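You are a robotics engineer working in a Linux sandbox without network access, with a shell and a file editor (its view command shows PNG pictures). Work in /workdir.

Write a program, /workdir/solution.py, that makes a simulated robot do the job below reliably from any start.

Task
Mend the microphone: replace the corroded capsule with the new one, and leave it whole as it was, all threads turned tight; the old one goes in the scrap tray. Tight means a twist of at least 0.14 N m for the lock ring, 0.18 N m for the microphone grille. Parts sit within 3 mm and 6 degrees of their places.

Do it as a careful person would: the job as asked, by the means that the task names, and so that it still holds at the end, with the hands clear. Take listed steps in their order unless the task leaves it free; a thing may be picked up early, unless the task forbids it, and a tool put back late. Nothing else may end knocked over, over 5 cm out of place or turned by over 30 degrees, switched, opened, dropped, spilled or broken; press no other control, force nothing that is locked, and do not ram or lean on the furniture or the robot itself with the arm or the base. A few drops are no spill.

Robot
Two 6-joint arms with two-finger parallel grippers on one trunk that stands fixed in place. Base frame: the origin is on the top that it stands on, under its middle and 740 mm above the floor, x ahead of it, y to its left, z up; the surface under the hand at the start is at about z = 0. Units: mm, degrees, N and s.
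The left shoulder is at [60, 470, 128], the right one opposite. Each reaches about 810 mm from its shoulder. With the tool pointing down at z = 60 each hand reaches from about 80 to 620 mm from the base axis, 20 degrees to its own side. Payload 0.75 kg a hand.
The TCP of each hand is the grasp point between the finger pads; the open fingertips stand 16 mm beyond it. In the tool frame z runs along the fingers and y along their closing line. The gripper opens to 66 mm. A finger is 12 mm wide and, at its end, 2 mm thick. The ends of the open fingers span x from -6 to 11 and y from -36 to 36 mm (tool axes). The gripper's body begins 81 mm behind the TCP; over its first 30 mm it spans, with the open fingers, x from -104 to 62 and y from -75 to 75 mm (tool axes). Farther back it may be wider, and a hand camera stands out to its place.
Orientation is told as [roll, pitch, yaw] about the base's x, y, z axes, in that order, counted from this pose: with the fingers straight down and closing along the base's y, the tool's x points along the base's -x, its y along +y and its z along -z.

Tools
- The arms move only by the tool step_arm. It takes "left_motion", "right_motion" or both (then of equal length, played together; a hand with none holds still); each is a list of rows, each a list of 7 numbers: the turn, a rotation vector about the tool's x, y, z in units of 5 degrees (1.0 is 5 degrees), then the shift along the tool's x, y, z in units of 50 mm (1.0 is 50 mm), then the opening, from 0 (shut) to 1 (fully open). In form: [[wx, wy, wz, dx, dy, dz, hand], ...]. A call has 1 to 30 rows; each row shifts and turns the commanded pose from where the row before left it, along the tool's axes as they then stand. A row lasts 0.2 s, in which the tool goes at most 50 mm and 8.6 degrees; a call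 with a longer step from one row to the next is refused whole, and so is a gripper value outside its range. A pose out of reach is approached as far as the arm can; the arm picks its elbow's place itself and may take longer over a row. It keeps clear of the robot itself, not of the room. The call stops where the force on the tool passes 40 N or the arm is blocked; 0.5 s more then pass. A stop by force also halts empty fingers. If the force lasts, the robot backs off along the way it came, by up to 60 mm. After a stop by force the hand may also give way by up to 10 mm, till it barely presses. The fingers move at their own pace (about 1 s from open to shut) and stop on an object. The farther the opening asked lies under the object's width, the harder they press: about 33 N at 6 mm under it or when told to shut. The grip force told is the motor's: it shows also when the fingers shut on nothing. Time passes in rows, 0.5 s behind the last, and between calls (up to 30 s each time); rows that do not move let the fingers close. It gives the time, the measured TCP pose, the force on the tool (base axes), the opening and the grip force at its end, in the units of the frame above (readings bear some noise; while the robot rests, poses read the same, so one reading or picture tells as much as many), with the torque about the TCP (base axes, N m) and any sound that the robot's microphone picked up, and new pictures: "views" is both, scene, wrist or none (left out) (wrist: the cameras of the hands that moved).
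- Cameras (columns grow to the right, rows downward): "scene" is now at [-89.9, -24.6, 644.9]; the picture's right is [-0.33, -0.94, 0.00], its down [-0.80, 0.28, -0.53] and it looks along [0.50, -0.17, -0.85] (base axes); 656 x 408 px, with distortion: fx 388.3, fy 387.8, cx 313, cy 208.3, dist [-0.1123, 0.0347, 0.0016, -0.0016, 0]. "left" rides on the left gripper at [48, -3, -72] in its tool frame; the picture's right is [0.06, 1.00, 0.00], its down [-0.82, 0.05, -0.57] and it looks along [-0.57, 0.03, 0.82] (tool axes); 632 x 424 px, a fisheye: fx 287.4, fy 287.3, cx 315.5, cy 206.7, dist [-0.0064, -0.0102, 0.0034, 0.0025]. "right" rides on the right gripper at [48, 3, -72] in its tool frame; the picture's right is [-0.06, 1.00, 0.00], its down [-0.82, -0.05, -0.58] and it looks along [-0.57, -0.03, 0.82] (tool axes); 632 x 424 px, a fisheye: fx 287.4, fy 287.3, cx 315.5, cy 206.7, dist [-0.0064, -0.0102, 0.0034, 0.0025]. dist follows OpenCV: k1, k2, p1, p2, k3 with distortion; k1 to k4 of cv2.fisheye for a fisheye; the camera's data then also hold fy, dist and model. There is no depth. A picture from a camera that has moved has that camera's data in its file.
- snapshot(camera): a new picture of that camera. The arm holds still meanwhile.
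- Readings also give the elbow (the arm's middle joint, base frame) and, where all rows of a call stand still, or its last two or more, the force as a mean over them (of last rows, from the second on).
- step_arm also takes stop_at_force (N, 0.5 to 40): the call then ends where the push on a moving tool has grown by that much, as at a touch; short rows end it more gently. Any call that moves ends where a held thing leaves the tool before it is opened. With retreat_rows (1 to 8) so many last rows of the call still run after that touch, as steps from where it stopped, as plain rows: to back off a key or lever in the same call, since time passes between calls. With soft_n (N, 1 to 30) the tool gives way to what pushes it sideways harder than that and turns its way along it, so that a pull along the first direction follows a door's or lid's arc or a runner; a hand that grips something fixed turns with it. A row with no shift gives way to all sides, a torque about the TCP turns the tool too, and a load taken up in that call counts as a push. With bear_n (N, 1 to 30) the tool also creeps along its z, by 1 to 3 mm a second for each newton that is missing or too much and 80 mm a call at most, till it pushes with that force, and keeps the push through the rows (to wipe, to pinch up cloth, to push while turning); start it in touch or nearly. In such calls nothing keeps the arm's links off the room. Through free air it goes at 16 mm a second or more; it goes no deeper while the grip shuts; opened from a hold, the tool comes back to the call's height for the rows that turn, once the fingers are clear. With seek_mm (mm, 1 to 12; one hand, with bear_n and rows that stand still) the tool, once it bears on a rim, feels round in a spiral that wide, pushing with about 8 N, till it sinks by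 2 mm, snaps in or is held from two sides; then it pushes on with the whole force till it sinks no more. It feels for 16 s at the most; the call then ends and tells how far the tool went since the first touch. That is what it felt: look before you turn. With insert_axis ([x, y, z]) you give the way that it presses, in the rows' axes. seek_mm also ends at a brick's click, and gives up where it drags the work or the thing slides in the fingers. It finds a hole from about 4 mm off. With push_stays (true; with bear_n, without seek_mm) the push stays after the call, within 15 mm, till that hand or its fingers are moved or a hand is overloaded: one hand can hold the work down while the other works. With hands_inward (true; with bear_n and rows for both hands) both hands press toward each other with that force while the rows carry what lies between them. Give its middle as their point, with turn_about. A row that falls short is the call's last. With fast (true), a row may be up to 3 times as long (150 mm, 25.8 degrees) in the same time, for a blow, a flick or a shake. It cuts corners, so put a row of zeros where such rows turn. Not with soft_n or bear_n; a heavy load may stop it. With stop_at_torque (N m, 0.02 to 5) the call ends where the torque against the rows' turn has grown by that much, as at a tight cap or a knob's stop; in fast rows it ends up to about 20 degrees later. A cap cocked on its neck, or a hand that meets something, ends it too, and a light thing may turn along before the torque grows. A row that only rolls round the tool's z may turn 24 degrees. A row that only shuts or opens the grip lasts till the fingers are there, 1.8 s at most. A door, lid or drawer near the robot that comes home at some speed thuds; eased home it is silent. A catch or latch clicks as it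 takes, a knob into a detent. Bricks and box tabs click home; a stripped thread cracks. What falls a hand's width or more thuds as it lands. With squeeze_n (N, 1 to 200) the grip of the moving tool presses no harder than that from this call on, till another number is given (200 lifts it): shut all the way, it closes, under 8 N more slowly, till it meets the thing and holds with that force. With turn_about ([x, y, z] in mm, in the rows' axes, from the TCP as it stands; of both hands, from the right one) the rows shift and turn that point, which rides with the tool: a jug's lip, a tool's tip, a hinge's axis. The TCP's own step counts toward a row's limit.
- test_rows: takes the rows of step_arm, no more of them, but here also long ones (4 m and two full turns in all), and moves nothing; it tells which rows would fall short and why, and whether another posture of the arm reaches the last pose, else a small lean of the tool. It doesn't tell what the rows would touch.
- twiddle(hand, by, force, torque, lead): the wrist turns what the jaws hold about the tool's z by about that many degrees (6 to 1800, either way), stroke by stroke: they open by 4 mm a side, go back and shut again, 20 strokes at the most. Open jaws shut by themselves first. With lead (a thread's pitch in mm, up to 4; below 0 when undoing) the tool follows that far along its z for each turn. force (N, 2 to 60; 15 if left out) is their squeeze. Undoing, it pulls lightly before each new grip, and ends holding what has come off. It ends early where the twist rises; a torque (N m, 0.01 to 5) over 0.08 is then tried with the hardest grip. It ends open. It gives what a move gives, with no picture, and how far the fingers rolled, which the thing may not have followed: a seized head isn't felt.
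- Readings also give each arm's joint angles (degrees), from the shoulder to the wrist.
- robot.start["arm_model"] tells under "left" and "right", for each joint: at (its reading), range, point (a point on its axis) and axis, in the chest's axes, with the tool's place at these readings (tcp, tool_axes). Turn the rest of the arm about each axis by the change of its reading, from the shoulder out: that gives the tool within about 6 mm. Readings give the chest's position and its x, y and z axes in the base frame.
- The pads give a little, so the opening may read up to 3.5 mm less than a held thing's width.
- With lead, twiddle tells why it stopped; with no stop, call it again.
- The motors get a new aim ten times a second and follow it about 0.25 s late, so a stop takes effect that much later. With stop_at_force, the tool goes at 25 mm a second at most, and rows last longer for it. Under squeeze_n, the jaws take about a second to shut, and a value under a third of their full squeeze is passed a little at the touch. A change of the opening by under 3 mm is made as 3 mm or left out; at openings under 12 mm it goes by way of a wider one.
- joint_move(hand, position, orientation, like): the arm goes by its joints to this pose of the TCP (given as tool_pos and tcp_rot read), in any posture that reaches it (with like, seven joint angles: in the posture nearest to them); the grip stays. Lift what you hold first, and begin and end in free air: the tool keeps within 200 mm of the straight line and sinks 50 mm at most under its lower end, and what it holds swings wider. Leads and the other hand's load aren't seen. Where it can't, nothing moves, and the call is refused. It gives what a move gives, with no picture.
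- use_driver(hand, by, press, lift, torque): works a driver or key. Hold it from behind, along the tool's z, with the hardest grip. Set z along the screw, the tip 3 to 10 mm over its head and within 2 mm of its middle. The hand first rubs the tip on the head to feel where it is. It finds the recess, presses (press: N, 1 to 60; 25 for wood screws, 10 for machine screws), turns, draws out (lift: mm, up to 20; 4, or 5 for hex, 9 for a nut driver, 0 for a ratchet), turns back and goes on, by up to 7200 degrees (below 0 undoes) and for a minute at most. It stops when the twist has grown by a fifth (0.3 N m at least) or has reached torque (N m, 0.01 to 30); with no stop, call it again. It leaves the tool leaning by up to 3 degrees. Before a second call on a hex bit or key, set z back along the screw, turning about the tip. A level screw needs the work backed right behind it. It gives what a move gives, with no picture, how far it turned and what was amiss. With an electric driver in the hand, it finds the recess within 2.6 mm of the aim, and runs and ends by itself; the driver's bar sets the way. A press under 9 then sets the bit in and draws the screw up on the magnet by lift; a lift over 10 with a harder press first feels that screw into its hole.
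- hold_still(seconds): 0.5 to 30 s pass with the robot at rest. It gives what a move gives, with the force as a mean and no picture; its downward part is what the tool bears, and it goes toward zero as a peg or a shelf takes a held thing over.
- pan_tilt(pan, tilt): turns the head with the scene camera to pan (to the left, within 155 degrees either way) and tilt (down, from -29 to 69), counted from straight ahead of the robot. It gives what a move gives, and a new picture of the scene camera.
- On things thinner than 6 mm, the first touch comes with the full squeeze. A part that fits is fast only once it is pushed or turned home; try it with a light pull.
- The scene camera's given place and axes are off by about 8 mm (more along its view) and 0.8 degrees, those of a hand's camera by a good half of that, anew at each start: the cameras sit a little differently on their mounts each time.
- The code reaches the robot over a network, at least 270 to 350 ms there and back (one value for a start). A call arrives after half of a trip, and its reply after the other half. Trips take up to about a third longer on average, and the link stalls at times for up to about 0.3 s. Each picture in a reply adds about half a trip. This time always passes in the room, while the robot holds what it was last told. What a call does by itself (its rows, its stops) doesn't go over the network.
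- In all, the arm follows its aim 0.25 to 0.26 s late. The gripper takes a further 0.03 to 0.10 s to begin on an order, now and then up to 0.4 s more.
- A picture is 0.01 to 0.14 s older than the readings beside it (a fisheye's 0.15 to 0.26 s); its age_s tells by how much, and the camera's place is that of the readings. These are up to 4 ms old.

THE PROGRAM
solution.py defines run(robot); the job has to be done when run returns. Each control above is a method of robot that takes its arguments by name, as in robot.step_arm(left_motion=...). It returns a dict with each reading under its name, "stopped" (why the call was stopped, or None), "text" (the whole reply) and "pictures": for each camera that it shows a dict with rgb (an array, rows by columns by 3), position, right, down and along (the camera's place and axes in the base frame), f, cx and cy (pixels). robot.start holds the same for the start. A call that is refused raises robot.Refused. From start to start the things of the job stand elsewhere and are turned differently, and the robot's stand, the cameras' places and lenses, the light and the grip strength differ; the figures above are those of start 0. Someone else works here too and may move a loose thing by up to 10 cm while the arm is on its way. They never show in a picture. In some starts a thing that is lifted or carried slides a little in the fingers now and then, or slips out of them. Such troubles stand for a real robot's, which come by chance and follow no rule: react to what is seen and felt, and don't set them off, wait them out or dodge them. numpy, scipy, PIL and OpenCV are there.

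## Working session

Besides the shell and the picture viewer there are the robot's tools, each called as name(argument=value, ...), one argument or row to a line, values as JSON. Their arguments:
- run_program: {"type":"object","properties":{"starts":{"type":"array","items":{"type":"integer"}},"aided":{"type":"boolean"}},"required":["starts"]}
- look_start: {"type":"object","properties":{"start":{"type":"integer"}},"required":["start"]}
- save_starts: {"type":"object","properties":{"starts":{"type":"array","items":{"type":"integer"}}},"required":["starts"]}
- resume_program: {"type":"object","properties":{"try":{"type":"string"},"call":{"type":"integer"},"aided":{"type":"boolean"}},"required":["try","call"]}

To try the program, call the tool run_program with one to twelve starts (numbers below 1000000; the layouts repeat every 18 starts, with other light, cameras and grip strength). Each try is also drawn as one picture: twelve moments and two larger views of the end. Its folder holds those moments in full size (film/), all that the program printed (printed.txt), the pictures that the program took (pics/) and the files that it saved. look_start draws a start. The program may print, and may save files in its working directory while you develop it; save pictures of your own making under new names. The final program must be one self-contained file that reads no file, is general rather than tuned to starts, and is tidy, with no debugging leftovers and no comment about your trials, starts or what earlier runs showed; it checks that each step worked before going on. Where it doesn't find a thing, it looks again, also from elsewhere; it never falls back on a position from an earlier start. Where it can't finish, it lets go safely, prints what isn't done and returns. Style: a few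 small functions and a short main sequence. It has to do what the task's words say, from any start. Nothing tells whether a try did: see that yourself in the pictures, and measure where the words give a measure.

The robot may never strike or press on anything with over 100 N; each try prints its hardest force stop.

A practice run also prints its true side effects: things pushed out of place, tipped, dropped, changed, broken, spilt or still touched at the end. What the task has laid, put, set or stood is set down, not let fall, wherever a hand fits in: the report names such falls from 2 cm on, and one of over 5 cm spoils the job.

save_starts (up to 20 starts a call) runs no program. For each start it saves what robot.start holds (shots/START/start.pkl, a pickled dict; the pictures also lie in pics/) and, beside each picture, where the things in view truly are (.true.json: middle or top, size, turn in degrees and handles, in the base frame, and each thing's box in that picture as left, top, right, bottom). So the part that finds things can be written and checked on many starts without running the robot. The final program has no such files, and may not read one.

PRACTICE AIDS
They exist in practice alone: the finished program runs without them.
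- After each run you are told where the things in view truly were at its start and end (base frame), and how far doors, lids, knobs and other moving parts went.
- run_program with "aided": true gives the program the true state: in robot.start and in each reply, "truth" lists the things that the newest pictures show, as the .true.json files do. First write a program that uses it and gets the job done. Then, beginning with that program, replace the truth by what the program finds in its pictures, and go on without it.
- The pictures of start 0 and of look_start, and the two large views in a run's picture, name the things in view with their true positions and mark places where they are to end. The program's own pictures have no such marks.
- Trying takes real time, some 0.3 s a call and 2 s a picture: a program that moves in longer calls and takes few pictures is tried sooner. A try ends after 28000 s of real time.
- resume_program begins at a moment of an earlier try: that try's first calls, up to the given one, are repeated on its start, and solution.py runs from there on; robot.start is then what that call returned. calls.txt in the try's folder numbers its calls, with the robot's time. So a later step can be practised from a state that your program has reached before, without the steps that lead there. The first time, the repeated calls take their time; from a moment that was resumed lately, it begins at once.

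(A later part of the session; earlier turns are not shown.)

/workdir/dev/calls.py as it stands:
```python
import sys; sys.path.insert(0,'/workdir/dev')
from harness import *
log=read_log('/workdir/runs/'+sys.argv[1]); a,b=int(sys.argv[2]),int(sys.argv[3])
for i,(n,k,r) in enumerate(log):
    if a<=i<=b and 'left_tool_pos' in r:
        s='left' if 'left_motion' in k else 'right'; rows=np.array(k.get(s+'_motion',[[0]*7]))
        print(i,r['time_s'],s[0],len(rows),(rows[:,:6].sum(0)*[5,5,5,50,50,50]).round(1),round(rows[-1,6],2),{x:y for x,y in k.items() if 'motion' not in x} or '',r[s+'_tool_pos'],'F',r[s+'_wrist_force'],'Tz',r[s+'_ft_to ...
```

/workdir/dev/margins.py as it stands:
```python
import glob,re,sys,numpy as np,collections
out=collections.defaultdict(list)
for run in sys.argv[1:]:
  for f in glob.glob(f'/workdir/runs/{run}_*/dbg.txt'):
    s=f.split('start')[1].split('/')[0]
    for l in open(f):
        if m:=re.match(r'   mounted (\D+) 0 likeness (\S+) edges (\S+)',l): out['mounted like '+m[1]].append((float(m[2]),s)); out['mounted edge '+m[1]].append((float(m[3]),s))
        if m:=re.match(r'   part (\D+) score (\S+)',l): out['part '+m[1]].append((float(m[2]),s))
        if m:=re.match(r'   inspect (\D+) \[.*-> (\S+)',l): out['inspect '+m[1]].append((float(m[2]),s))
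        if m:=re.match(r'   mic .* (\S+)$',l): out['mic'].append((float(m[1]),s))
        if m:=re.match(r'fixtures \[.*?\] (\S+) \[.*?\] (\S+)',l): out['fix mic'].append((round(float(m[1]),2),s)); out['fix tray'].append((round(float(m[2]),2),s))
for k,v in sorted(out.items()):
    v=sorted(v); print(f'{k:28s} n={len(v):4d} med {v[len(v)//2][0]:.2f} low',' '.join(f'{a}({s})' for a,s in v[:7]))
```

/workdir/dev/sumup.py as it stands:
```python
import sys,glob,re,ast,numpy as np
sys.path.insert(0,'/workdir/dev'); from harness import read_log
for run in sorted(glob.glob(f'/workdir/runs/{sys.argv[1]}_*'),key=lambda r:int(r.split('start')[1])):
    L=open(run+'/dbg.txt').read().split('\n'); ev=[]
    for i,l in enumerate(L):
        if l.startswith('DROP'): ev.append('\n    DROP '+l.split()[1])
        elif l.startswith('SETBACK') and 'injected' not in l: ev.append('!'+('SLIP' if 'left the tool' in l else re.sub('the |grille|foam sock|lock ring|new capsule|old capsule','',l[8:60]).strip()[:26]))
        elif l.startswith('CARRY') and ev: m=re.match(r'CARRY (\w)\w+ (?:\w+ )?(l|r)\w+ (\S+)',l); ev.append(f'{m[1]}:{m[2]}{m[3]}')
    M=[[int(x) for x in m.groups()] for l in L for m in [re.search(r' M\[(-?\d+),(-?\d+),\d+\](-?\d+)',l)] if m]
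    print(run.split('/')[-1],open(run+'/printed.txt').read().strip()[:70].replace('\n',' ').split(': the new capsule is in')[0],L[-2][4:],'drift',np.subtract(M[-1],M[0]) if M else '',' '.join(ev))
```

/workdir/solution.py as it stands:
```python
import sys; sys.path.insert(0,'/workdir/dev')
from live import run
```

```bash
cd /workdir && python dev/sumup.py 037 | cut -c1-260; python dev/margins.py 037; grep -h "   tray" runs/037_*/dbg.txt | tr '\n' ';'; for s in runs/037_*; do echo; echo -n "$s "; grep -o "tighten [-0-9.]*" $s/dbg.txt | cut -c9- | tr '\n' ' '; done
```

```text
037_start25 Done calls 450 sim 847.5 cpu 29 drift [1 0 0] !isn't where it was f:l0 g:l0
037_start1001 Done calls 513 sim 875.2 cpu 25 drift [0 0 0] !SLIP l:l0 o:r0 n:l0 l:l0 f:l135 f:l45 f:l0 g:l0
037_start1002 Done calls 478 sim 823.5 cpu 23 drift [-1  0  0] 
037_start1008 Done calls 457 sim 837.4 cpu 24 drift [0 0 0] !isn't where it was g:r0
037_start1014 Done calls 461 sim 809.8 cpu 27 drift [ 3 -4 -4] 
037_start1015 Done calls 495 sim 892.9 cpu 27 drift [0 0 0] !isn't where it was n:l90 n:l45 n:l0 l:l0 f:l0 g:l0
037_start1017 Done calls 553 sim 1033.1 cpu 31 drift [0 0 0] !SLIP g:r0 f:r0 l:r0 o:r0 n:r0 l:r0 f:r0 !fingers missed f:r0 g:r0
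037_start1019 Done calls 429 sim 743.0 cpu 24 drift [-1  0  0] !SLIP f:l0 l:l0 o:r0 n:l0 l:l0 f:l0 g:l0
fix mic                      n=  22 med 0.91 low 0.76(1001) 0.77(1001) 0.84(1002) 0.84(1019) 0.85(1008) 0.86(1008) 0.87(1014)
fix tray                     n=  22 med 0.76 low 0.56(1017) 0.58(1017) 0.64(1017) 0.65(1017) 0.69(1001) 0.69(1019) 0.72(1001)
inspect foam sock            n=   5 med 1.75 low -0.2(1017) -0.17(25) 1.75(25) 1.83(1017) 1.9(1001)
inspect grille               n=   3 med 0.23 low -0.15(1008) 0.23(1017) 1.23(1008)
inspect new capsule          n=  10 med 1.16 low 0.16(1015) 0.8(1015) 1.03(25) 1.05(1002) 1.16(1001) 1.16(1014) 1.2(1019)
inspect old capsule          n=   8 med 1.34 low 0.95(1015) 0.99(25) 1.15(1014) 1.29(1019) 1.34(1001) 1.4(1017) 1.43(1008)
mic                          n= 246 med 0.70 low 0.4(1014) 0.44(1014) 0.44(1014) 0.45(1014) 0.45(1014) 0.46(1014) 0.47(1014)
mounted edge foam sock       n=  16 med 0.92 low 0.53(1017) 0.62(25) 0.8(1017) 0.86(1014) 0.87(1008) 0.87(1019) 0.89(1014)
mounted edge grille          n=  18 med 0.48 low 0.33(1015) 0.38(1001) 0.39(1019) 0.43(1002) 0.43(25) 0.44(1002) 0.46(1001)
mounted edge lock ring       n=  16 med 0.65 low 0.56(1008) 0.61(1002) 0.61(25) 0.62(1008) 0.62(1015) 0.62(1017) 0.63(1014)
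mounted edge new capsule     n=   8 med 1.00 low 0.56(1014) 0.62(1008) 0.98(25) 1.0(1001) 1.0(1002) 1.0(1015) 1.0(1017)
mounted edge old capsule     n=   8 med 0.81 low 0.59(1014) 0.76(1019) 0.78(1015) 0.79(1017) 0.81(1002) 0.81(25) 0.88(1001)
mounted like foam sock       n=  16 med 0.83 low 0.73(1017) 0.75(25) 0.79(1001) 0.79(1014) 0.8(1017) 0.81(1002) 0.81(25)
mounted like grille          n=  18 med 0.66 low 0.44(1008) 0.49(1015) 0.51(1002) 0.51(1017) 0.54(1017) 0.55(1019) 0.56(1014)
mounted like lock ring       n=  16 med 0.96 low 0.89(25) 0.93(1001) 0.93(1008) 0.93(1015) 0.93(1019) 0.94(1017) 0.95(1019)
mounted like new capsule     n=   8 med 0.33 low 0.27(1001) 0.28(1017) 0.28(25) 0.29(1002) 0.33(1015) 0.36(1019) 0.57(1008)
mounted like old capsule     n=   8 med 0.33 low 0.18(1014) 0.23(1008) 0.25(1017) 0.31(1001) 0.33(1019) 0.36(1002) 0.42(25)
part foam sock               n=  21 med 1.77 low -0.29(25) 1.52(1014) 1.57(1001) 1.63(1014) 1.68(1002) 1.73(1015) 1.73(1019)
part grille                  n=  17 med 1.25 low -0.15(1008) 1.1(1008) 1.15(1008) 1.19(25) 1.22(1019) 1.24(1001) 1.24(1017)
part lock ring               n=  16 med 1.93 low 1.79(1008) 1.82(25) 1.82(25) 1.85(1008) 1.85(1014) 1.89(1017) 1.91(1017)
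part new capsule             n=  17 med 1.31 low -0.26(1015) 0.64(1002) 0.68(1014) 0.81(1015) 0.84(1015) 1.06(1015) 1.08(1015)
part old capsule             n=   8 med 1.25 low 1.02(1014) 1.11(1019) 1.21(1001) 1.22(1015) 1.25(1002) 1.25(1017) 1.28(25)
   tray 0.9166666666666666 0.0;   tray 0.7 0.016666666666666666;   tray 0.7666666666666667 0.016666666666666666;   tray 0.9166666666666666 0.0;   tray 1.0 0.0;   tray 0.7833333333333333 0.016666666666666666;   tray 0.9166666666666666 0.0;   tray 1.0 0.0;
runs/037_start1001 0.24 0.26 0.26 0.22 0.39 0.26 0.28 0.35 0.34 0.39 
runs/037_start1002 0.18 0.25 0.23 0.37 0.17 0.20 0.27 0.29 0.32 0.36 0.50 
runs/037_start1008 0.17 0.21 0.21 0.26 0.39 0.23 0.21 0.27 0.32 0.32 0.49 
runs/037_start1014 0.20 0.22 0.23 0.23 0.36 0.19 0.20 0.22 0.29 0.29 0.32 0.30 0.49 
runs/037_start1015 0.21 0.25 0.25 0.38 0.22 0.23 0.31 0.27 0.30 0.37 
runs/037_start1017 0.21 0.26 0.23 0.25 0.41 0.25 0.25 0.33 0.29 0.39 
runs/037_start1019 0.25 0.24 0.26 0.41 0.18 0.21 0.26 0.26 0.26 0.32 0.53 
runs/037_start25 0.14 0.25 0.29 0.23 0.33 0.21 0.22 0.29 0.30 0.28 0.42 
```

```bash
cd /workdir && cat dev/sb.py | head -12; for s in 1001 1017 1019; do echo "== $s"; grep -B5 -A12 "SETBACK" runs/037_start$s/dbg.txt | grep -v "setback t=" | cut -c1-190 | head -42; done
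```

```text
# context of setbacks: sb.py RUN [before] [after] [max]
import sys,re
run=sys.argv[1]; a,b,m=[int(x) for x in (sys.argv[2:]+['6','2','3'][len(sys.argv)-2:])]
L=open(f'/workdir/runs/{run}/dbg.txt').read().split('\n')
L=[re.sub(r'  +',' ',re.sub(r' \d+_(left|right)','',l))[:175] for l in L if '] setback t=' not in l and not l.startswith(('fixtures','   held lik'))]
idx=[i for i,l in enumerate(L) if l.startswith('SETBACK')][:m]; keep=sorted({j for i in idx for j in range(max(i-a,0),min(i+b+1,len(L)))})
print('==',run)
for k,j in enumerate(keep):
    if k and keep[k-1]!=j-1: print('...')
    print(L[j])
== 1001
CARRY foam sock left 0 [209.63   6.82 126.  ] [0. 0. 1.] -> [280.  168.    8.5] [0. 0. 1.]
      [84] 105_left M[209,9,60]-80 N[195,172,29]-92 F[209,9,141]-80 R[209,9,119]-80 G[106,128,34]-25
   mic [210.84   6.83] moved [1.2  0.02] 0.78
   mounted foam sock 0 likeness 0.79 edges 0.91 [-0.13 -0.05  0.38]
[93] closed on foam sock t=173 l p=[211.8   6.5 154.1] tw=-1 F=[-2.6  6.6  0.3] Tz=-0.02 w=35.5 g=1.8  
SETBACK a move was stopped: stopped in row 1 (left hand): the held thing left the tool; the commanded pose is now the measured one
      [98] 121_left M[209,9,60]-80 N[195,172,29]-92 F[361,74,15]-55/180 R[209,9,119]-80 G[106,128,34]-25 O[210,9,127]-79
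fixtures [212.   8.   0.] 0.7733746 [ 244. -188.    0.] 0.90286386
   blob [364.  72.   0.] 0.8037889
      [110] 135_left M[209,9,60]-80 N[195,172,29]-92 F[361,74,15]-55/180 R[209,9,119]-80 G[106,128,34]-25 O[210,9,127]-79
      [114] 140_left M[209,9,60]-80 N[195,172,29]-92 F[361,74,15]-55/180 R[209,9,119]-80 G[106,128,34]-25 O[210,9,127]-79
      [118] 145_left M[209,9,60]-80 N[195,172,29]-92 F[361,74,15]-55/180 R[209,9,119]-80 G[106,128,34]-25 O[210,9,127]-79
   rest foam sock 1.63 1.90 1.17 1.13 1.17 1.19
   inspect foam sock [364.  72.   0.] -> 1.9 [362.26  72.61  31.61] [ 0.  0. -1.]
CARRY lock ring left 0 [212.    8.  111.5] [0. 0. 1.] -> [280.  168.    8.5] [0. 0. 1.]
      [121] 148_left M[209,9,60]-80 N[195,172,29]-92 F[361,74,15]-55/180 R[209,9,119]-80 G[106,128,34]-25 O[210,9,127]-79
== 1017
[71] closed on grille t=146 r p=[155.  -84.1 139.4] tw=-163 F=[-1.9 -4.7 -0.3] Tz=0.04 w=50.0 g=5.2  
[73] unscrewed t=152 r p=[155.  -84.2 138.7] tw=165 F=[-0.2  2.5  4.6] Tz=0.01 w=50.0 g=4.6  
[74] closed on grille t=154 r p=[155.1 -84.3 138.6] tw=166 F=[-0.5  3.1  5.9] Tz=0.02 w=49.7 g=18.2  
      [76] 097_right M[152,-82,60]-86 N[117,33,18]-14 G[152,-83,150]141
[76] pulled, foot at -1.6 t=158 r p=[155.2 -84.6 151.5] tw=166 F=[ 0.   1.5 -3.6] Tz=-0.03 w=49.7 g=18.6  
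SETBACK a move was stopped: stopped in row 1 (right hand): the held thing left the tool; the commanded pose is now the measured one
      [81] 103_right M[152,-82,60]-86 N[117,33,18]-14 G[152,-82,137]143
fixtures [156. -84.   0.] 0.90610206 [ 148. -232.    0.] 0.6432133
   blob [ 112. -348.    0.] 0.38006866
      [94] 118_right M[152,-82,60]-86 N[117,33,18]-14 G[152,-82,137]143
      [96] 121_right M[152,-82,60]-86 N[117,33,18]-14 G[152,-82,137]143
      [98] 123_right M[152,-82,60]-86 N[117,33,18]-14 G[152,-82,137]143
   rest grille 0.03 0.21 0.23 0.05 0.20 0.11
   inspect grille [ 112. -348.    0.] -> 0.23 [ 110.58 -397.43   10.09] [-1.    0.03  0.  ]
      [100] 126_right M[152,-82,60]-86 N[117,33,18]-14 G[152,-82,137]143
   mic [154.96 -84.13] moved [-1.04 -0.13] 0.67
--
   mounted lock ring 0 likeness 0.96 edges 0.62 [-0.07  0.02 -0.03]
CARRY foam sock right 0 [ 267.3  -178.09    0.  ] [0. 0. 1.] -> [154.66 -84.52 126.  ] [0. 0. 1.]
      [385] 433_right M[152,-82,60]-86 N[152,-83,127]-23 F[264,-176,15]-106 R[152,-82,119]-79 G[296,-58,34]-178 O[144,-229,22]-105
   part foam sock score 1.79 flipped 1.06 [ 267.46 -178.28    0.  ] [0. 0. 1.] moved [ 0.16 -0.19]
[390] closed on foam sock t=712 r p=[ 267.5 -178.5   23.1] tw=-1 F=[-0.7 -0.7  0.5] Tz=-0.03 w=0.0 g=20.2  
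SETBACK the fingers missed the foam sock
      [395] 443_right M[152,-82,60]-86 N[152,-83,127]-23 F[246,-255,15]-107 G[296,-58,34]-178 O[144,-229,22]-105
      [399] 447_right M[152,-82,60]-86 N[152,-83,127]-23 F[246,-255,15]-107 R[152,-82,119]-79 G[296,-58,34]-178 O[144,-229,22]-105
      [403] 452_right M[152,-82,60]-86 N[152,-83,127]-23 F[246,-255,15]-107 R[152,-82,119]-79 G[296,-58,34]-178 O[144,-229,22]-105
   rest foam sock -0.28 -0.20 -0.27 -0.28 -0.28 -0.29
   inspect foam sock [ 267.46 -178.28    0.  ] -> -0.2 [ 287.21 -161.34   31.92] [ 0.  0. -1.]
fixtures [156. -84.   0.] 0.93231475 [ 148. -236.    0.] 0.56174
   blob [ 248. -256.    0.] 0.7991921
      [415] 464_right M[152,-82,60]-86 N[152,-83,127]-23 F[246,-255,15]-107 G[296,-58,34]-178 O[144,-229,22]-105
      [419] 469_right M[152,-82,60]-86 N[152,-83,127]-23 F[246,-255,15]-107 R[152,-82,119]-79 G[296,-58,34]-178 O[144,-229,22]-105
      [423] 473_right M[152,-82,60]-86 N[152,-83,127]-23 F[246,-255,15]-107 R[152,-82,119]-79 G[296,-58,34]-178 O[144,-229,22]-105
== 1019
CARRY foam sock left 0 [209.01   5.92 126.  ] [0. 0. 1.] -> [280.  172.    8.5] [0. 0. 1.]
      [84] 106_left M[209,9,60]-80 N[195,172,29]-92 F[209,9,141]-80 R[209,9,119]-80 G[95,138,34]-16
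   mic [210.38   6.36] moved [1.37 0.44] 0.78
   mounted foam sock 0 likeness 0.83 edges 0.87 [-0.05 -0.02 -0.16]
[89] closed on foam sock t=172 l p=[210.8   7.  149.2] tw=-1 F=[-0.1 -2.4  1.2] Tz=0.0 w=35.0 g=0.8  
SETBACK a move was stopped: stopped in row 2 (left hand): the held thing left the tool; the commanded pose is now the measured one
      [91] 114_left M[209,9,60]-80 N[195,172,29]-92 F[210,8,151]-86 R[209,9,119]-80 G[95,138,34]-16
   in hand foam sock 0.77 shift [-1.91  0.9   4.7 ] pitch -0.2 ('true-tcp', array([  0.52,   0.78, -11.46]), 0)
CARRY foam sock left 0 [210.38   6.36 126.  ] [0. 0. 1.] -> [280.  172.    8.5] [0. 0. 1.]
      [98] 122_left M[209,9,60]-80 N[195,172,29]-92 F[279,174,87]-66 G[95,138,34]-16
   in hand foam sock 0.85 shift [-1.86  0.92  4.61] pitch 0.1 ('true-tcp', array([ -0.07,   1.04, -11.65]), 0)
[99] entry t=186 l p=[279.7 170.8  44.6] tw=1 F=[ 0.6 -1.9  2.5] Tz=0.02 w=34.1 g=4.1  
[102] lowered -0.0 t=189 l p=[279.5 172.3  31.7] tw=1 F=[-0.7 -1.   3.3] Tz=0.01 w=33.4 g=0.8  
      [105] 130_left M[209,9,60]-80 N[195,172,29]-92 F[280,173,24]-68 R[209,9,119]-80 G[95,138,34]-16
   part foam sock score 1.79 flipped 1.06 [281.28 171.14   8.5 ] [0. 0. 1.] moved [ 1.28 -0.86]
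CARRY lock ring left 0 [210.38   6.36 111.5 ] [0. 0. 1.] -> [284.  256.    8.5] [0. 0. 1.]
```

```bash
cd /workdir && python dev/calls.py 037_start1001 85 98 | cut -c1-220; python dev/calls.py 037_start1019 86 97 | cut -c1-220; grep -h "closed on foam" runs/03[357]_*/dbg.txt | awk '{print $10,$11,$12,$(NF-1),$NF}' | grep -E "1[45][0-9]\.[0-9]\]" | sed 's/.* \(1[45][0-9]\.[0-9]\)\]/\1/; s/tw=[^ ]*//; s/F=[^ ]*//' | tr '\n' ';'
```

```text
85 163.0 l 2 [-0.2 -0.7 -0.   0.1 -3.  34.4] 0.8  [214.9, 6.2, 175.5] F [3.4, -9.3, 2.6] Tz -0.01 w 52.8 0.1  
86 164.1 l 1 [-0.  -0.1 -0.   1.3 -1.4 -0.2] 0.8  [211.1, 5.6, 174.2] F [3.0, -8.0, 0.8] Tz -0.01 w 52.8 0.2  
87 165.1 l 1 [-0.1 -0.2 -0.1  1.   2.8 -1. ] 0.8  [210.8, 5.8, 173.4] F [3.1, -10.7, 2.0] Tz -0.02 w 52.8 0.2  
88 166.1 l 1 [-0.1 -0.3 -0.1  0.8  1.6 -1.6] 0.8  [211.6, 6.6, 174.2] F [3.1, -10.0, 2.4] Tz 0.04 w 52.8 0.0  
89 167.5 l 3 [ 0.2  0.5  0.3  0.1 -0.3 16.8] 0.8  [212.8, 7.6, 163.2] F [2.1, -7.6, 1.7] Tz 0.03 w 52.8 0.2  
90 168.9 l 3 [-0.2  0.6  0.4 -0.3 -1.3 18.8] 0.8  [212.9, 8.5, 148.7] F [1.3, -3.9, 2.3] Tz 0.01 w 52.8 0.0  
91 170.0 l 1 [ 0.2 -0.4 -0.1 -2.4 -0.6 -4.7] 0.8  [212.2, 8.9, 149.2] F [-1.4, 2.9, -0.6] Tz 0.0 w 52.8 0.0  
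92 171.0 l 1 [-0.2 -0.1  0.  -1.2  0.5 -0.1] 0.8  [212.4, 8.3, 150.1] F [-2.2, 7.4, -2.4] Tz -0.01 w 52.8 0.0  
93 173.2 l 1 [0. 0. 0. 0. 0. 0.] 0.0 {'squeeze_n': 1} [213.5, 7.2, 152.4] F [-2.6, 6.6, 0.3] Tz -0.02 w 35.5 1.8  
94 174.4 l 2 [ -0.3  -1.1  -0.1  -0.3   1.5 -21.4] 0.0  [213.6, 6.1, 165.4] F [-1.3, 4.0, -2.1] Tz 0.0 w 35.5 1.8  
95 175.5 l 1 [-0.   0.2 -0.1  0.6  0.7 -9.4] 0.0  [213.4, 6.8, 173.3] F [-0.1, 1.5, -2.9] Tz 0.01 w 35.5 2.0  
96 176.7 l 1 [  0.    0.8  -0.2  -1.1   0.7 -22.4] 0.0  [212.8, 7.9, 204.8] F [-2.0, 7.7, -4.2] Tz 0.06 w 31.4 0.0  
97 177.3 l 5 [  0.2   0.1 -19.9 121.5 129.1   1.5] 0.0  [213.6, 8.3, 207.6] F [-0.6, 2.1, 1.0] Tz -0.03 w 21.8 0.0 ['heard: thud', 'stopped in row 1 (left hand): the held thing left the tool; the commanded pose is now th
98 178.4 l 1 [0. 0. 0. 0. 0. 0.] 0.0 {'views': 'wrist'} [213.6, 7.9, 207.3] F [-0.1, 1.2, -0.9] Tz -0.04 w 2.9 0.2  ['121_left.png']
86 166.7 l 1 [-0.1 -0.5 -0.2  0.4  0.6 -3. ] 0.8  [212.1, 7.2, 175.2] F [3.2, -11.3, 2.7] Tz 0.0 w 52.8 0.0  
87 167.9 l 2 [-0.  -0.1 -0.   0.3 -0.  13. ] 0.8  [212.7, 8.3, 162.1] F [3.1, -10.5, 1.6] Tz 0.02 w 52.8 0.0  
88 169.3 l 3 [-0.   1.   0.1 -0.8 -1.4 20.9] 0.8  [213.2, 7.7, 149.3] F [1.8, -4.1, 1.3] Tz 0.0 w 52.8 0.1  
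89 171.5 l 1 [0. 0. 0. 0. 0. 0.] 0.0 {'squeeze_n': 1} [213.0, 8.5, 148.3] F [-0.1, -2.4, 1.2] Tz 0.0 w 35.0 0.8  
90 173.6 l 2 [  0.   -1.4  -0.2  -0.3   1.3 -25.4] 0.0  [212.3, 9.0, 162.2] F [0.2, 0.2, 0.0] Tz -0.02 w 33.4 5.5 ['stopped in row 2 (left hand): the held thing left the tool; the commanded pose is now the measured one']
91 174.6 l 1 [0. 0. 0. 0. 0. 0.] 0.0 {'views': 'wrist'} [211.7, 8.7, 161.5] F [1.1, -3.9, 1.9] Tz 0.02 w 34.1 3.2  ['114_left.png']
92 176.1 l 2 [  0.4  -1.1  -0.1  -0.1   0.2 -19.1] 0.0  [211.8, 9.2, 171.0] F [-0.1, 0.6, -4.9] Tz -0.01 w 34.1 3.5  
93 177.1 l 1 [  0.2   0.   -0.2  -0.3  -0.1 -10.2] 0.0  [210.5, 8.0, 183.9] F [-0.8, 2.5, -2.8] Tz 0.02 w 34.1 3.7  
94 178.2 l 1 [-0.5  0.6 -0.1 -0.3  1.7 -5.7] 0.0  [211.9, 9.0, 194.5] F [-1.6, 5.2, -3.2] Tz 0.03 w 34.1 3.1  
95 179.2 l 1 [ 0.3  0.1  0.2 -0.1 -0.5 -9.9] 0.0  [211.7, 9.6, 205.8] F [-1.9, 6.3, -3.0] Tz 0.0 w 34.1 3.0  
96 181.2 l 5 [ -0.5  -0.1 -19.6 123.3 134.    2.2] 0.0  [282.4, 175.3, 207.3] F [3.9, -5.7, 2.8] Tz 0.0 w 34.1 3.4  
97 183.0 l 5 [ -0.1   1.4   1.1   0.2  -6.6 116.2] 0.0  [281.4, 175.5, 98.4] F [0.5, -0.4, 2.2] Tz 0.03 w 34.1 3.5  
149.2]   w=35.7 g=3.5;148.8]   w=34.8 g=4.3;150.3]   w=34.0 g=1.7;149.6]   w=35.5 g=3.0;153.8]   w=34.0 g=3.9;149.1]   w=35.6 g=3.4;150.2]   w=33.5 g=2.4;148.8]   w=35.0 g=2.1;145.8]   w=35.4 g=3.0;148.6]   w=35.4 g=3.9;149.3]   w=33.8 g=3.2;148.7]   w=34.3 g=2.9;150.6]   w=35.7 g=3.4;149.7]   w=35.6 g=3.5;150.4]   w=35.8 g=3.3;151.5]   w=35.6 g=3.3;154.1]   w=35.5 g=1.8;149.6]   w=35.3 g=4.0;147.7]   w=34.8 g=3.4;150.1]   w=35.6 g=4.3;152.5]   w=34.2 g=3.1;149.2]   w=35.0 g=0.8;147.6]   w=35.9 g=3.0;
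```

```bash
cd /workdir && printf "import sys; sys.path.insert(0,'/workdir/dev')\nimport dropx\nrun=dropx.install_job(0.4,1)\n" > solution.py
```

```text
(no output)
```

run_program(
  starts=[36,37,38,39,40,41,44,45,46,52],
  aided=true,
)

```text
start 36: the program ran to its end; ended at 1231 s after 577 calls; force stops 0; side effects: mic old was dropped, not set down; picture: runs/038_start36/film.png
truly, at the start (base frame, mm): desk microphone middle [275.0, -6.0, 60.0], turned -74.0 degrees; new capsule middle [91.0, 113.0, 18.0], turned -179.0 degrees; microphone grille middle [275.0, -6.0, 134.0], turned -74.0 degrees; scrap tray top [227.0, -196.0, 4.0], turned -104.0 degrees; scrap tray middle [227.0, -196.0, 15.0], turned -104.0 degrees; microphone board middle [235.0, 220.0, 11.0], turned -90.0 degrees; microphone leaflet middle [497.0, -13.0, 133.0], turned -95.0 degrees; blue plug middle [399.0, 296.0, 15.0], turned 49.0 degrees; blue plug middle [437.0, 296.0, 15.0], turned 42.0 degrees; red plug middle [471.0, 296.0, 15.0], turned 42.0 degrees; teal t-shirt middle [472.0, -352.0, 44.0], its own corners (two of the hem, then the upper outer ends) [[378.0, -360.0, 4.0], [482.0, -334.0, 2.0], [391.0, -481.0, 12.0], [403.0, -293.0, 1.0]], the middle of its top edge [582.0, -384.0, 4.0], 12% lying open; red plug middle [509.0, 296.0, 15.0], turned 76.0 degrees; orange plug middle [543.0, 296.0, 15.0], turned 54.0 degrees; blue patch lead middle [418.0, 393.0, 11.0]; short lead board middle [490.0, 360.0, 5.0], turned -90.0 degrees
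truly, at the end (base frame, mm): desk microphone middle [275.0, -6.0, 60.0], turned -74.0 degrees; new capsule middle [275.0, -7.0, 127.0], turned -158.0 degrees; foam sock middle [157.0, -74.0, 15.0], turned -53.0 degrees; lock ring middle [269.0, -326.0, 7.0], turned -176.0 degrees; microphone grille middle [59.0, -228.0, 26.0], turned -34.0 degrees; corroded capsule middle [232.0, -202.0, 22.0], turned -90.0 degrees; scrap tray top [228.0, -203.0, 4.0], turned -103.0 degrees; microphone board middle [235.0, 220.0, 11.0], turned -90.0 degrees; scrap tray middle [228.0, -203.0, 15.0], turned -103.0 degrees; blue plug middle [399.0, 296.0, 15.0], turned 49.0 degrees; blue patch lead middle [418.0, 393.0, 11.0]; teal t-shirt middle [472.0, -352.0, 44.0], its own corners (two of the hem, then the upper outer ends) [[378.0, -360.0, 4.0], [482.0, -334.0, 2.0], [391.0, -481.0, 12.0], [403.0, -293.0, 1.0]], the middle of its top edge [582.0, -384.0, 4.0], 12% lying open; blue plug middle [437.0, 296.0, 15.0], turned 42.0 degrees; red plug middle [471.0, 296.0, 15.0], turned 42.0 degrees; red patch lead middle [490.0, 392.0, 11.0]; short lead board middle [490.0, 360.0, 5.0], turned -90.0 degrees
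Not done: the lock ring can't be brought to its place: the lock ring isn't where it was

start 37: the program ran to its end; ended at 1172 s after 596 calls; force stops 0; side effects: none; picture: runs/038_start37/film.png
truly, at the start (base frame, mm): desk microphone middle [215.0, 49.0, 60.0], turned -121.0 degrees; new capsule middle [139.0, 216.0, 18.0], turned 160.0 degrees; microphone grille middle [215.0, 49.0, 134.0], turned -121.0 degrees; scrap tray top [245.0, -137.0, 4.0], turned -85.0 degrees; microphone board middle [285.0, 270.0, 11.0], turned -90.0 degrees; scrap tray middle [245.0, -137.0, 15.0], turned -85.0 degrees; blue plug middle [449.0, 346.0, 15.0], turned 49.0 degrees; microphone leaflet middle [571.0, 39.0, 133.0], turned -97.0 degrees; blue plug middle [487.0, 346.0, 15.0], turned 42.0 degrees; red plug middle [521.0, 346.0, 15.0], turned 42.0 degrees; red plug middle [559.0, 346.0, 15.0], turned 76.0 degrees; blue patch lead middle [468.0, 443.0, 11.0]; teal t-shirt middle [522.0, -302.0, 44.0], its own corners (two of the hem, then the upper outer ends) [[428.0, -310.0, 4.0], [532.0, -284.0, 2.0], [441.0, -431.0, 12.0], [453.0, -243.0, 1.0]], the middle of its top edge [632.0, -334.0, 4.0], 12% lying open; orange plug middle [593.0, 346.0, 15.0], turned 54.0 degrees; short lead board middle [540.0, 410.0, 5.0], turned -90.0 degrees; red patch lead middle [540.0, 442.0, 11.0]
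truly, at the end (base frame, mm): desk microphone middle [215.0, 49.0, 60.0], turned -122.0 degrees; microphone grille middle [215.0, 49.0, 134.0], turned -74.0 degrees; corroded capsule middle [247.0, -136.0, 22.0], turned -141.0 degrees; scrap tray top [245.0, -137.0, 4.0], turned -85.0 degrees; microphone board middle [285.0, 270.0, 11.0], turned -90.0 degrees; scrap tray middle [245.0, -137.0, 15.0], turned -85.0 degrees; blue plug middle [449.0, 346.0, 15.0], turned 49.0 degrees; blue plug middle [487.0, 346.0, 15.0], turned 42.0 degrees; teal t-shirt middle [522.0, -302.0, 44.0], its own corners (two of the hem, then the upper outer ends) [[428.0, -310.0, 4.0], [532.0, -284.0, 2.0], [441.0, -431.0, 12.0], [453.0, -243.0, 1.0]], the middle of its top edge [632.0, -334.0, 4.0], 12% lying open; blue patch lead middle [468.0, 443.0, 11.0]; red plug middle [521.0, 346.0, 15.0], turned 42.0 degrees; short lead board middle [540.0, 410.0, 5.0], turned -90.0 degrees; red plug middle [559.0, 346.0, 15.0], turned 76.0 degrees; red patch lead middle [540.0, 442.0, 11.0]; orange plug middle [593.0, 346.0, 15.0], turned 54.0 degrees
Done: the new capsule is in, both threads are tight and the old capsule is in the scrap tray.

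start 38: the program ran to its end; ended at 1100 s after 611 calls; force stops 0; side effects: none; picture: runs/038_start38/film.png
truly, at the start (base frame, mm): desk microphone middle [176.0, 15.0, 60.0], turned -108.0 degrees; new capsule middle [225.0, 170.0, 29.0], turned -90.0 degrees; microphone grille middle [176.0, 15.0, 134.0], turned -108.0 degrees; scrap tray top [229.0, -184.0, 4.0], turned -71.0 degrees; microphone board middle [285.0, 220.0, 11.0], turned -90.0 degrees; scrap tray middle [229.0, -184.0, 15.0], turned -71.0 degrees; microphone leaflet middle [571.0, -28.0, 133.0], turned -95.0 degrees; blue plug middle [449.0, 296.0, 15.0], turned 49.0 degrees; blue plug middle [487.0, 296.0, 15.0], turned 42.0 degrees; red plug middle [521.0, 296.0, 15.0], turned 42.0 degrees; teal t-shirt middle [522.0, -352.0, 44.0], its own corners (two of the hem, then the upper outer ends) [[428.0, -360.0, 4.0], [532.0, -334.0, 2.0], [441.0, -481.0, 12.0], [453.0, -293.0, 1.0]], the middle of its top edge [632.0, -384.0, 4.0], 12% lying open; red plug middle [559.0, 296.0, 15.0], turned 76.0 degrees; blue patch lead middle [468.0, 393.0, 11.0]; orange plug middle [593.0, 296.0, 15.0], turned 54.0 degrees; short lead board middle [540.0, 360.0, 5.0], turned -90.0 degrees; red patch lead middle [540.0, 392.0, 11.0]
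truly, at the end (base frame, mm): desk microphone middle [175.0, 15.0, 60.0], turned -108.0 degrees; microphone grille middle [175.0, 15.0, 134.0], turned 0.0 degrees; corroded capsule middle [229.0, -181.0, 22.0], turned 125.0 degrees; scrap tray top [229.0, -184.0, 4.0], turned -71.0 degrees; microphone board middle [284.0, 222.0, 11.0], turned -91.0 degrees; scrap tray middle [229.0, -184.0, 15.0], turned -71.0 degrees; blue plug middle [449.0, 296.0, 15.0], turned 49.0 degrees; blue patch lead middle [468.0, 393.0, 11.0]; teal t-shirt middle [522.0, -352.0, 44.0], its own corners (two of the hem, then the upper outer ends) [[428.0, -360.0, 4.0], [532.0, -334.0, 2.0], [441.0, -481.0, 12.0], [453.0, -293.0, 1.0]], the middle of its top edge [632.0, -384.0, 4.0], 12% lying open; blue plug middle [487.0, 296.0, 15.0], turned 42.0 degrees; red plug middle [521.0, 296.0, 15.0], turned 42.0 degrees; red patch lead middle [540.0, 392.0, 11.0]; short lead board middle [540.0, 360.0, 5.0], turned -90.0 degrees; red plug middle [559.0, 296.0, 15.0], turned 76.0 degrees; orange plug middle [593.0, 296.0, 15.0], turned 54.0 degrees
Done: the new capsule is in, both threads are tight and the old capsule is in the scrap tray.

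start 39: the program ran to its end; ended at 599 s after 298 calls; force stops 0; side effects: none; picture: runs/038_start39/film.png
truly, at the start (base frame, mm): desk microphone middle [151.0, 39.0, 60.0], turned -67.0 degrees; new capsule middle [90.0, 269.0, 13.0], turned 51.0 degrees; microphone grille middle [151.0, 39.0, 134.0], turned -67.0 degrees; scrap tray top [178.0, -137.0, 4.0], turned -123.0 degrees; blue plug middle [399.0, 346.0, 15.0], turned 49.0 degrees; microphone board middle [235.0, 270.0, 11.0], turned -90.0 degrees; blue plug middle [437.0, 346.0, 15.0], turned 42.0 degrees; red plug middle [471.0, 346.0, 15.0], turned 42.0 degrees; red plug middle [509.0, 346.0, 15.0], turned 76.0 degrees; blue patch lead middle [418.0, 443.0, 11.0]; microphone leaflet middle [493.0, 40.0, 133.0], turned -81.0 degrees; short lead board middle [490.0, 410.0, 5.0], turned -90.0 degrees; orange plug middle [543.0, 346.0, 15.0], turned 54.0 degrees; red patch lead middle [490.0, 442.0, 11.0]; teal t-shirt middle [472.0, -302.0, 44.0], its own corners (two of the hem, then the upper outer ends) [[378.0, -310.0, 4.0], [482.0, -283.0, 2.0], [391.0, -431.0, 12.0], [403.0, -243.0, 1.0]], the middle of its top edge [582.0, -334.0, 4.0], 12% lying open; orange plug middle [581.0, 346.0, 15.0], turned 153.0 degrees
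truly, at the end (base frame, mm): desk microphone middle [151.0, 39.0, 60.0], turned -67.0 degrees; new capsule middle [90.0, 269.0, 13.0], turned 51.0 degrees; foam sock middle [233.0, 208.0, 24.0], turned -42.0 degrees; lock ring middle [150.0, 42.0, 139.0], turned 102.0 degrees; microphone grille middle [287.0, 93.0, 34.0], turned 13.0 degrees; corroded capsule middle [151.0, 39.0, 127.0], turned -67.0 degrees; scrap tray top [178.0, -137.0, 4.0], turned -123.0 degrees; microphone board middle [235.0, 270.0, 11.0], turned -90.0 degrees; blue plug middle [399.0, 346.0, 15.0], turned 49.0 degrees; blue plug middle [437.0, 346.0, 15.0], turned 42.0 degrees; scrap tray middle [178.0, -137.0, 15.0], turned -123.0 degrees; blue patch lead middle [418.0, 443.0, 11.0]; teal t-shirt middle [472.0, -302.0, 44.0], its own corners (two of the hem, then the upper outer ends) [[378.0, -310.0, 4.0], [482.0, -283.0, 2.0], [391.0, -431.0, 12.0], [403.0, -243.0, 1.0]], the middle of its top edge [582.0, -334.0, 4.0], 12% lying open; red plug middle [471.0, 346.0, 15.0], turned 42.0 degrees; red plug middle [509.0, 346.0, 15.0], turned 76.0 degrees; short lead board middle [490.0, 410.0, 5.0], turned -90.0 degrees
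Not done: the old capsule can't be found

start 40: the program ran to its end; ended at 1142 s after 610 calls; force stops 0; side effects: none; picture: runs/038_start40/film.png
truly, at the start (base frame, mm): desk microphone middle [218.0, -63.0, 60.0], turned -99.0 degrees; new capsule middle [123.0, 104.0, 12.0], turned -102.0 degrees; microphone grille middle [218.0, -63.0, 134.0], turned -99.0 degrees; scrap tray top [223.0, -235.0, 4.0], turned -98.0 degrees; microphone board middle [285.0, 170.0, 11.0], turned -90.0 degrees; scrap tray middle [223.0, -235.0, 15.0], turned -98.0 degrees; teal t-shirt middle [522.0, -402.0, 44.0], its own corners (two of the hem, then the upper outer ends) [[428.0, -410.0, 4.0], [532.0, -383.0, 2.0], [441.0, -531.0, 12.0], [453.0, -343.0, 1.0]], the middle of its top edge [632.0, -434.0, 4.0], 12% lying open; microphone leaflet middle [556.0, -69.0, 133.0], turned -80.0 degrees; blue plug middle [449.0, 246.0, 15.0], turned 49.0 degrees; blue plug middle [487.0, 246.0, 15.0], turned 42.0 degrees; red plug middle [521.0, 246.0, 15.0], turned 42.0 degrees; red plug middle [559.0, 246.0, 15.0], turned 76.0 degrees; blue patch lead middle [468.0, 343.0, 11.0]; orange plug middle [593.0, 246.0, 15.0], turned 54.0 degrees; short lead board middle [540.0, 310.0, 5.0], turned -90.0 degrees
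truly, at the end (base frame, mm): desk microphone middle [218.0, -63.0, 60.0], turned -99.0 degrees; microphone grille middle [218.0, -63.0, 134.0], turned -35.0 degrees; corroded capsule middle [225.0, -238.0, 22.0], turned -120.0 degrees; scrap tray top [223.0, -235.0, 4.0], turned -98.0 degrees; scrap tray middle [223.0, -235.0, 15.0], turned -98.0 degrees; microphone board middle [285.0, 170.0, 11.0], turned -90.0 degrees; blue plug middle [449.0, 246.0, 15.0], turned 49.0 degrees; blue patch lead middle [468.0, 343.0, 11.0]; blue plug middle [487.0, 246.0, 15.0], turned 42.0 degrees; teal t-shirt middle [522.0, -402.0, 44.0], its own corners (two of the hem, then the upper outer ends) [[428.0, -410.0, 4.0], [532.0, -383.0, 2.0], [441.0, -531.0, 12.0], [453.0, -343.0, 1.0]], the middle of its top edge [632.0, -434.0, 4.0], 12% lying open; red plug middle [521.0, 246.0, 15.0], turned 42.0 degrees; red patch lead middle [540.0, 342.0, 11.0]; short lead board middle [540.0, 310.0, 5.0], turned -90.0 degrees; red plug middle [559.0, 246.0, 15.0], turned 76.0 degrees; orange plug middle [593.0, 246.0, 15.0], turned 54.0 degrees; microphone leaflet middle [556.0, -69.0, 133.0], turned -80.0 degrees
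Done: the new capsule is in, both threads are tight and the old capsule is in the scrap tray.

start 41: the program ran to its end; ended at 1211 s after 661 calls; force stops 0; side effects: none; picture: runs/038_start41/film.png
truly, at the start (base frame, mm): desk microphone middle [171.0, -5.0, 60.0], turned -60.0 degrees; new capsule middle [135.0, 172.0, 18.0], turned -145.0 degrees; microphone grille middle [171.0, -5.0, 134.0], turned -60.0 degrees; scrap tray top [278.0, -196.0, 4.0], turned -81.0 degrees; scrap tray middle [278.0, -196.0, 15.0], turned -81.0 degrees; microphone board middle [285.0, 211.0, 11.0], turned -89.0 degrees; microphone leaflet middle [544.0, -5.0, 133.0], turned -90.0 degrees; teal t-shirt middle [522.0, -352.0, 44.0], its own corners (two of the hem, then the upper outer ends) [[428.0, -360.0, 4.0], [532.0, -333.0, 2.0], [441.0, -481.0, 12.0], [453.0, -293.0, 1.0]], the middle of its top edge [632.0, -384.0, 4.0], 12% lying open; blue plug middle [449.0, 296.0, 15.0], turned 49.0 degrees; blue plug middle [487.0, 296.0, 15.0], turned 42.0 degrees; red plug middle [521.0, 296.0, 15.0], turned 42.0 degrees
truly, at the end (base frame, mm): desk microphone middle [172.0, -6.0, 60.0], turned -61.0 degrees; foam sock middle [172.0, -6.0, 141.0], turned -68.0 degrees; lock ring middle [172.0, -6.0, 119.0], turned 101.0 degrees; microphone grille middle [172.0, -6.0, 134.0], turned -106.0 degrees; corroded capsule middle [278.0, -195.0, 22.0], turned -80.0 degrees; scrap tray top [278.0, -196.0, 4.0], turned -81.0 degrees; microphone board middle [285.0, 211.0, 11.0], turned -89.0 degrees; scrap tray middle [278.0, -196.0, 15.0], turned -81.0 degrees; blue plug middle [449.0, 296.0, 15.0], turned 49.0 degrees; blue patch lead middle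 [468.0, 393.0, 11.0]; blue plug middle [487.0, 296.0, 15.0], turned 42.0 degrees; teal t-shirt middle [522.0, -352.0, 44.0], its own corners (two of the hem, then the upper outer ends) [[428.0, -360.0, 4.0], [532.0, -333.0, 2.0], [441.0, -481.0, 12.0], [453.0, -293.0, 1.0]], the middle of its top edge [632.0, -384.0, 4.0], 12% lying open; red plug middle [521.0, 296.0, 15.0], turned 42.0 degrees; red patch lead middle [540.0, 392.0, 11.0]; short lead board middle [540.0, 360.0, 5.0], turned -90.0 degrees; red plug middle [559.0, 296.0, 15.0], turned 76.0 degrees
Not done: the grille can't be brought to its place: the grille isn't where it was

start 44: the program ran to its end; ended at 828 s after 406 calls; force stops 0; side effects: mic old was dropped, not set down; picture: runs/038_start44/film.png
truly, at the start (base frame, mm): desk microphone middle [288.0, -8.0, 60.0], turned -115.0 degrees; new capsule middle [132.0, 38.0, 18.0], turned -101.0 degrees; microphone grille middle [288.0, -8.0, 134.0], turned -115.0 degrees; scrap tray top [270.0, -186.0, 4.0], turned -76.0 degrees; scrap tray middle [270.0, -186.0, 15.0], turned -76.0 degrees; microphone board middle [277.0, 235.0, 11.0], turned -83.0 degrees; microphone leaflet middle [532.0, -31.0, 133.0], turned -96.0 degrees; blue plug middle [449.0, 296.0, 15.0], turned 49.0 degrees; blue plug middle [487.0, 296.0, 15.0], turned 42.0 degrees; red plug middle [521.0, 296.0, 15.0], turned 42.0 degrees; teal t-shirt middle [522.0, -352.0, 44.0], its own corners (two of the hem, then the upper outer ends) [[428.0, -360.0, 4.0], [532.0, -334.0, 2.0], [441.0, -481.0, 12.0], [453.0, -293.0, 1.0]], the middle of its top edge [632.0, -384.0, 4.0], 12% lying open; red plug middle [559.0, 296.0, 15.0], turned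 76.0 degrees; blue patch lead middle [468.0, 393.0, 11.0]; orange plug middle [593.0, 296.0, 15.0], turned 54.0 degrees; short lead board middle [540.0, 360.0, 5.0], turned -90.0 degrees; red patch lead middle [540.0, 392.0, 11.0]
truly, at the end (base frame, mm): desk microphone middle [287.0, -9.0, 60.0], turned -114.0 degrees; new capsule middle [132.0, 38.0, 18.0], turned -101.0 degrees; foam sock middle [136.0, -183.0, 15.0], turned -95.0 degrees; lock ring middle [173.0, -100.0, 7.0], turned -63.0 degrees; microphone grille middle [82.0, -101.0, 26.0], turned 121.0 degrees; corroded capsule middle [245.0, -92.0, 13.0], turned 72.0 degrees; scrap tray top [270.0, -186.0, 4.0], turned -76.0 degrees; microphone board middle [277.0, 235.0, 11.0], turned -83.0 degrees; scrap tray middle [270.0, -186.0, 15.0], turned -76.0 degrees; blue plug middle [449.0, 296.0, 15.0], turned 49.0 degrees; blue patch lead middle [468.0, 393.0, 11.0]; blue plug middle [487.0, 296.0, 15.0], turned 42.0 degrees; teal t-shirt middle [522.0, -352.0, 44.0], its own corners (two of the hem, then the upper outer ends) [[428.0, -360.0, 4.0], [532.0, -334.0, 2.0], [441.0, -481.0, 12.0], [453.0, -293.0, 1.0]], the middle of its top edge [632.0, -384.0, 4.0], 12% lying open; red plug middle [521.0, 296.0, 15.0], turned 42.0 degrees; red patch lead middle [540.0, 392.0, 11.0]; short lead board middle [540.0, 360.0, 5.0], turned -90.0 degrees
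Not done: the old capsule can't be brought to its place: no hand can get at the old capsule

start 45: the program ran to its end; ended at 2717 s after 1382 calls; force stops 0; side effects: none; picture: runs/038_start45/film.png
truly, at the start (base frame, mm): desk microphone middle [152.0, -82.0, 60.0], turned -86.0 degrees; new capsule middle [117.0, 33.0, 18.0], turned -14.0 degrees; microphone grille middle [152.0, -82.0, 134.0], turned -86.0 degrees; scrap tray top [141.0, -234.0, 4.0], turned -97.0 degrees; teal t-shirt middle [472.0, -402.0, 44.0], its own corners (two of the hem, then the upper outer ends) [[378.0, -410.0, 4.0], [482.0, -383.0, 2.0], [391.0, -531.0, 12.0], [403.0, -343.0, 1.0]], the middle of its top edge [582.0, -434.0, 4.0], 12% lying open; blue patch lead middle [418.0, 343.0, 11.0]; scrap tray middle [141.0, -234.0, 15.0], turned -97.0 degrees; red patch lead middle [490.0, 342.0, 11.0]; blue plug middle [399.0, 246.0, 15.0], turned 49.0 degrees; short lead board middle [490.0, 310.0, 5.0], turned -90.0 degrees; blue plug middle [437.0, 246.0, 15.0], turned 42.0 degrees; red plug middle [471.0, 246.0, 15.0], turned 42.0 degrees; orange patch lead middle [562.0, 343.0, 11.0]; microphone leaflet middle [504.0, -80.0, 133.0], turned -86.0 degrees; red plug middle [509.0, 246.0, 15.0], turned 76.0 degrees; microphone board middle [235.0, 170.0, 11.0], turned -90.0 degrees
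truly, at the end (base frame, mm): 
Not done: the lock ring can't be brought to its place: the lock ring isn't where it was

start 46: the program ran to its end; ended at 1626 s after 876 calls; force stops 0; side effects: none; picture: runs/038_start46/film.png
truly, at the start (base frame, mm): desk microphone middle [311.0, 53.0, 60.0], turned -55.0 degrees; new capsule middle [113.0, 211.0, 18.0], turned -158.0 degrees; microphone grille middle [311.0, 53.0, 134.0], turned -55.0 degrees; scrap tray top [161.0, -126.0, 4.0], turned -86.0 degrees; microphone board middle [235.0, 270.0, 11.0], turned -90.0 degrees; scrap tray middle [161.0, -126.0, 15.0], turned -86.0 degrees; microphone leaflet middle [534.0, 18.0, 133.0], turned -86.0 degrees; blue plug middle [399.0, 346.0, 15.0], turned 49.0 degrees; blue plug middle [437.0, 346.0, 15.0], turned 42.0 degrees; red plug middle [471.0, 346.0, 15.0], turned 42.0 degrees; red plug middle [509.0, 346.0, 15.0], turned 76.0 degrees; blue patch lead middle [418.0, 443.0, 11.0]; orange plug middle [543.0, 346.0, 15.0], turned 54.0 degrees; short lead board middle [490.0, 410.0, 5.0], turned -90.0 degrees; teal t-shirt middle [472.0, -303.0, 44.0], its own corners (two of the hem, then the upper outer ends) [[378.0, -310.0, 4.0], [482.0, -284.0, 2.0], [391.0, -431.0, 12.0], [403.0, -243.0, 1.0]], the middle of its top edge [582.0, -334.0, 4.0], 12% lying open; red patch lead middle [490.0, 442.0, 11.0]
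truly, at the end (base frame, mm): desk microphone middle [311.0, 53.0, 60.0], turned -55.0 degrees; microphone grille middle [311.0, 53.0, 134.0], turned 148.0 degrees; corroded capsule middle [156.0, -127.0, 22.0], turned 156.0 degrees; scrap tray top [161.0, -129.0, 4.0], turned -88.0 degrees; microphone board middle [235.0, 270.0, 11.0], turned -90.0 degrees; blue plug middle [399.0, 346.0, 15.0], turned 49.0 degrees; scrap tray middle [161.0, -129.0, 15.0], turned -88.0 degrees; blue plug middle [437.0, 346.0, 15.0], turned 42.0 degrees; teal t-shirt middle [472.0, -303.0, 44.0], its own corners (two of the hem, then the upper outer ends) [[378.0, -310.0, 4.0], [482.0, -284.0, 2.0], [391.0, -431.0, 12.0], [403.0, -243.0, 1.0]], the middle of its top edge [582.0, -334.0, 4.0], 12% lying open; blue patch lead middle [418.0, 443.0, 11.0]; red plug middle [471.0, 346.0, 15.0], turned 42.0 degrees; red plug middle [509.0, 346.0, 15.0], turned 76.0 degrees; short lead board middle [490.0, 410.0, 5.0], turned -90.0 degrees; red patch lead middle [490.0, 442.0, 11.0]; orange plug middle [543.0, 346.0, 15.0], turned 54.0 degrees; orange plug middle [581.0, 346.0, 15.0], turned 153.0 degrees
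Done: the new capsule is in, both threads are tight and the old capsule is in the scrap tray.

start 52: the program ran to its end; ended at 1323 s after 701 calls; force stops 0; side effects: none; picture: runs/038_start52/film.png
truly, at the start (base frame, mm): desk microphone middle [247.0, 35.0, 60.0], turned -56.0 degrees; new capsule middle [102.0, 155.0, 18.0], turned 80.0 degrees; microphone grille middle [247.0, 35.0, 134.0], turned -56.0 degrees; scrap tray top [228.0, -154.0, 4.0], turned -88.0 degrees; microphone leaflet middle [473.0, 37.0, 133.0], turned -86.0 degrees; scrap tray middle [228.0, -154.0, 15.0], turned -88.0 degrees; microphone board middle [235.0, 270.0, 11.0], turned -90.0 degrees; blue plug middle [399.0, 346.0, 15.0], turned 49.0 degrees; blue plug middle [437.0, 346.0, 15.0], turned 42.0 degrees; red plug middle [471.0, 346.0, 15.0], turned 42.0 degrees; red plug middle [509.0, 346.0, 15.0], turned 76.0 degrees; teal t-shirt middle [472.0, -302.0, 44.0], its own corners (two of the hem, then the upper outer ends) [[378.0, -310.0, 4.0], [482.0, -284.0, 2.0], [391.0, -431.0, 12.0], [403.0, -243.0, 1.0]], the middle of its top edge [582.0, -334.0, 4.0], 12% lying open; orange plug middle [543.0, 346.0, 15.0], turned 54.0 degrees; blue patch lead middle [418.0, 443.0, 11.0]; short lead board middle [490.0, 410.0, 5.0], turned -90.0 degrees; orange plug middle [581.0, 346.0, 15.0], turned 153.0 degrees
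truly, at the end (base frame, mm): desk microphone middle [247.0, 35.0, 60.0], turned -56.0 degrees; microphone grille middle [247.0, 35.0, 134.0], turned -152.0 degrees; corroded capsule middle [226.0, -150.0, 22.0], turned -71.0 degrees; scrap tray top [228.0, -154.0, 4.0], turned -88.0 degrees; microphone board middle [235.0, 270.0, 11.0], turned -90.0 degrees; blue plug middle [399.0, 346.0, 15.0], turned 49.0 degrees; scrap tray middle [228.0, -154.0, 15.0], turned -88.0 degrees; blue plug middle [437.0, 346.0, 15.0], turned 42.0 degrees; teal t-shirt middle [472.0, -302.0, 44.0], its own corners (two of the hem, then the upper outer ends) [[378.0, -310.0, 4.0], [482.0, -284.0, 2.0], [391.0, -431.0, 12.0], [403.0, -243.0, 1.0]], the middle of its top edge [582.0, -334.0, 4.0], 12% lying open; blue patch lead middle [418.0, 443.0, 11.0]; red plug middle [471.0, 346.0, 15.0], turned 42.0 degrees; red plug middle [509.0, 346.0, 15.0], turned 76.0 degrees; short lead board middle [490.0, 410.0, 5.0], turned -90.0 degrees; red patch lead middle [490.0, 442.0, 11.0]; orange plug middle [543.0, 346.0, 15.0], turned 54.0 degrees; microphone leaflet middle [476.0, 37.0, 133.0], turned -87.0 degrees
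Done: the new capsule is in, both threads are tight and the old capsule is in the scrap tray.
```

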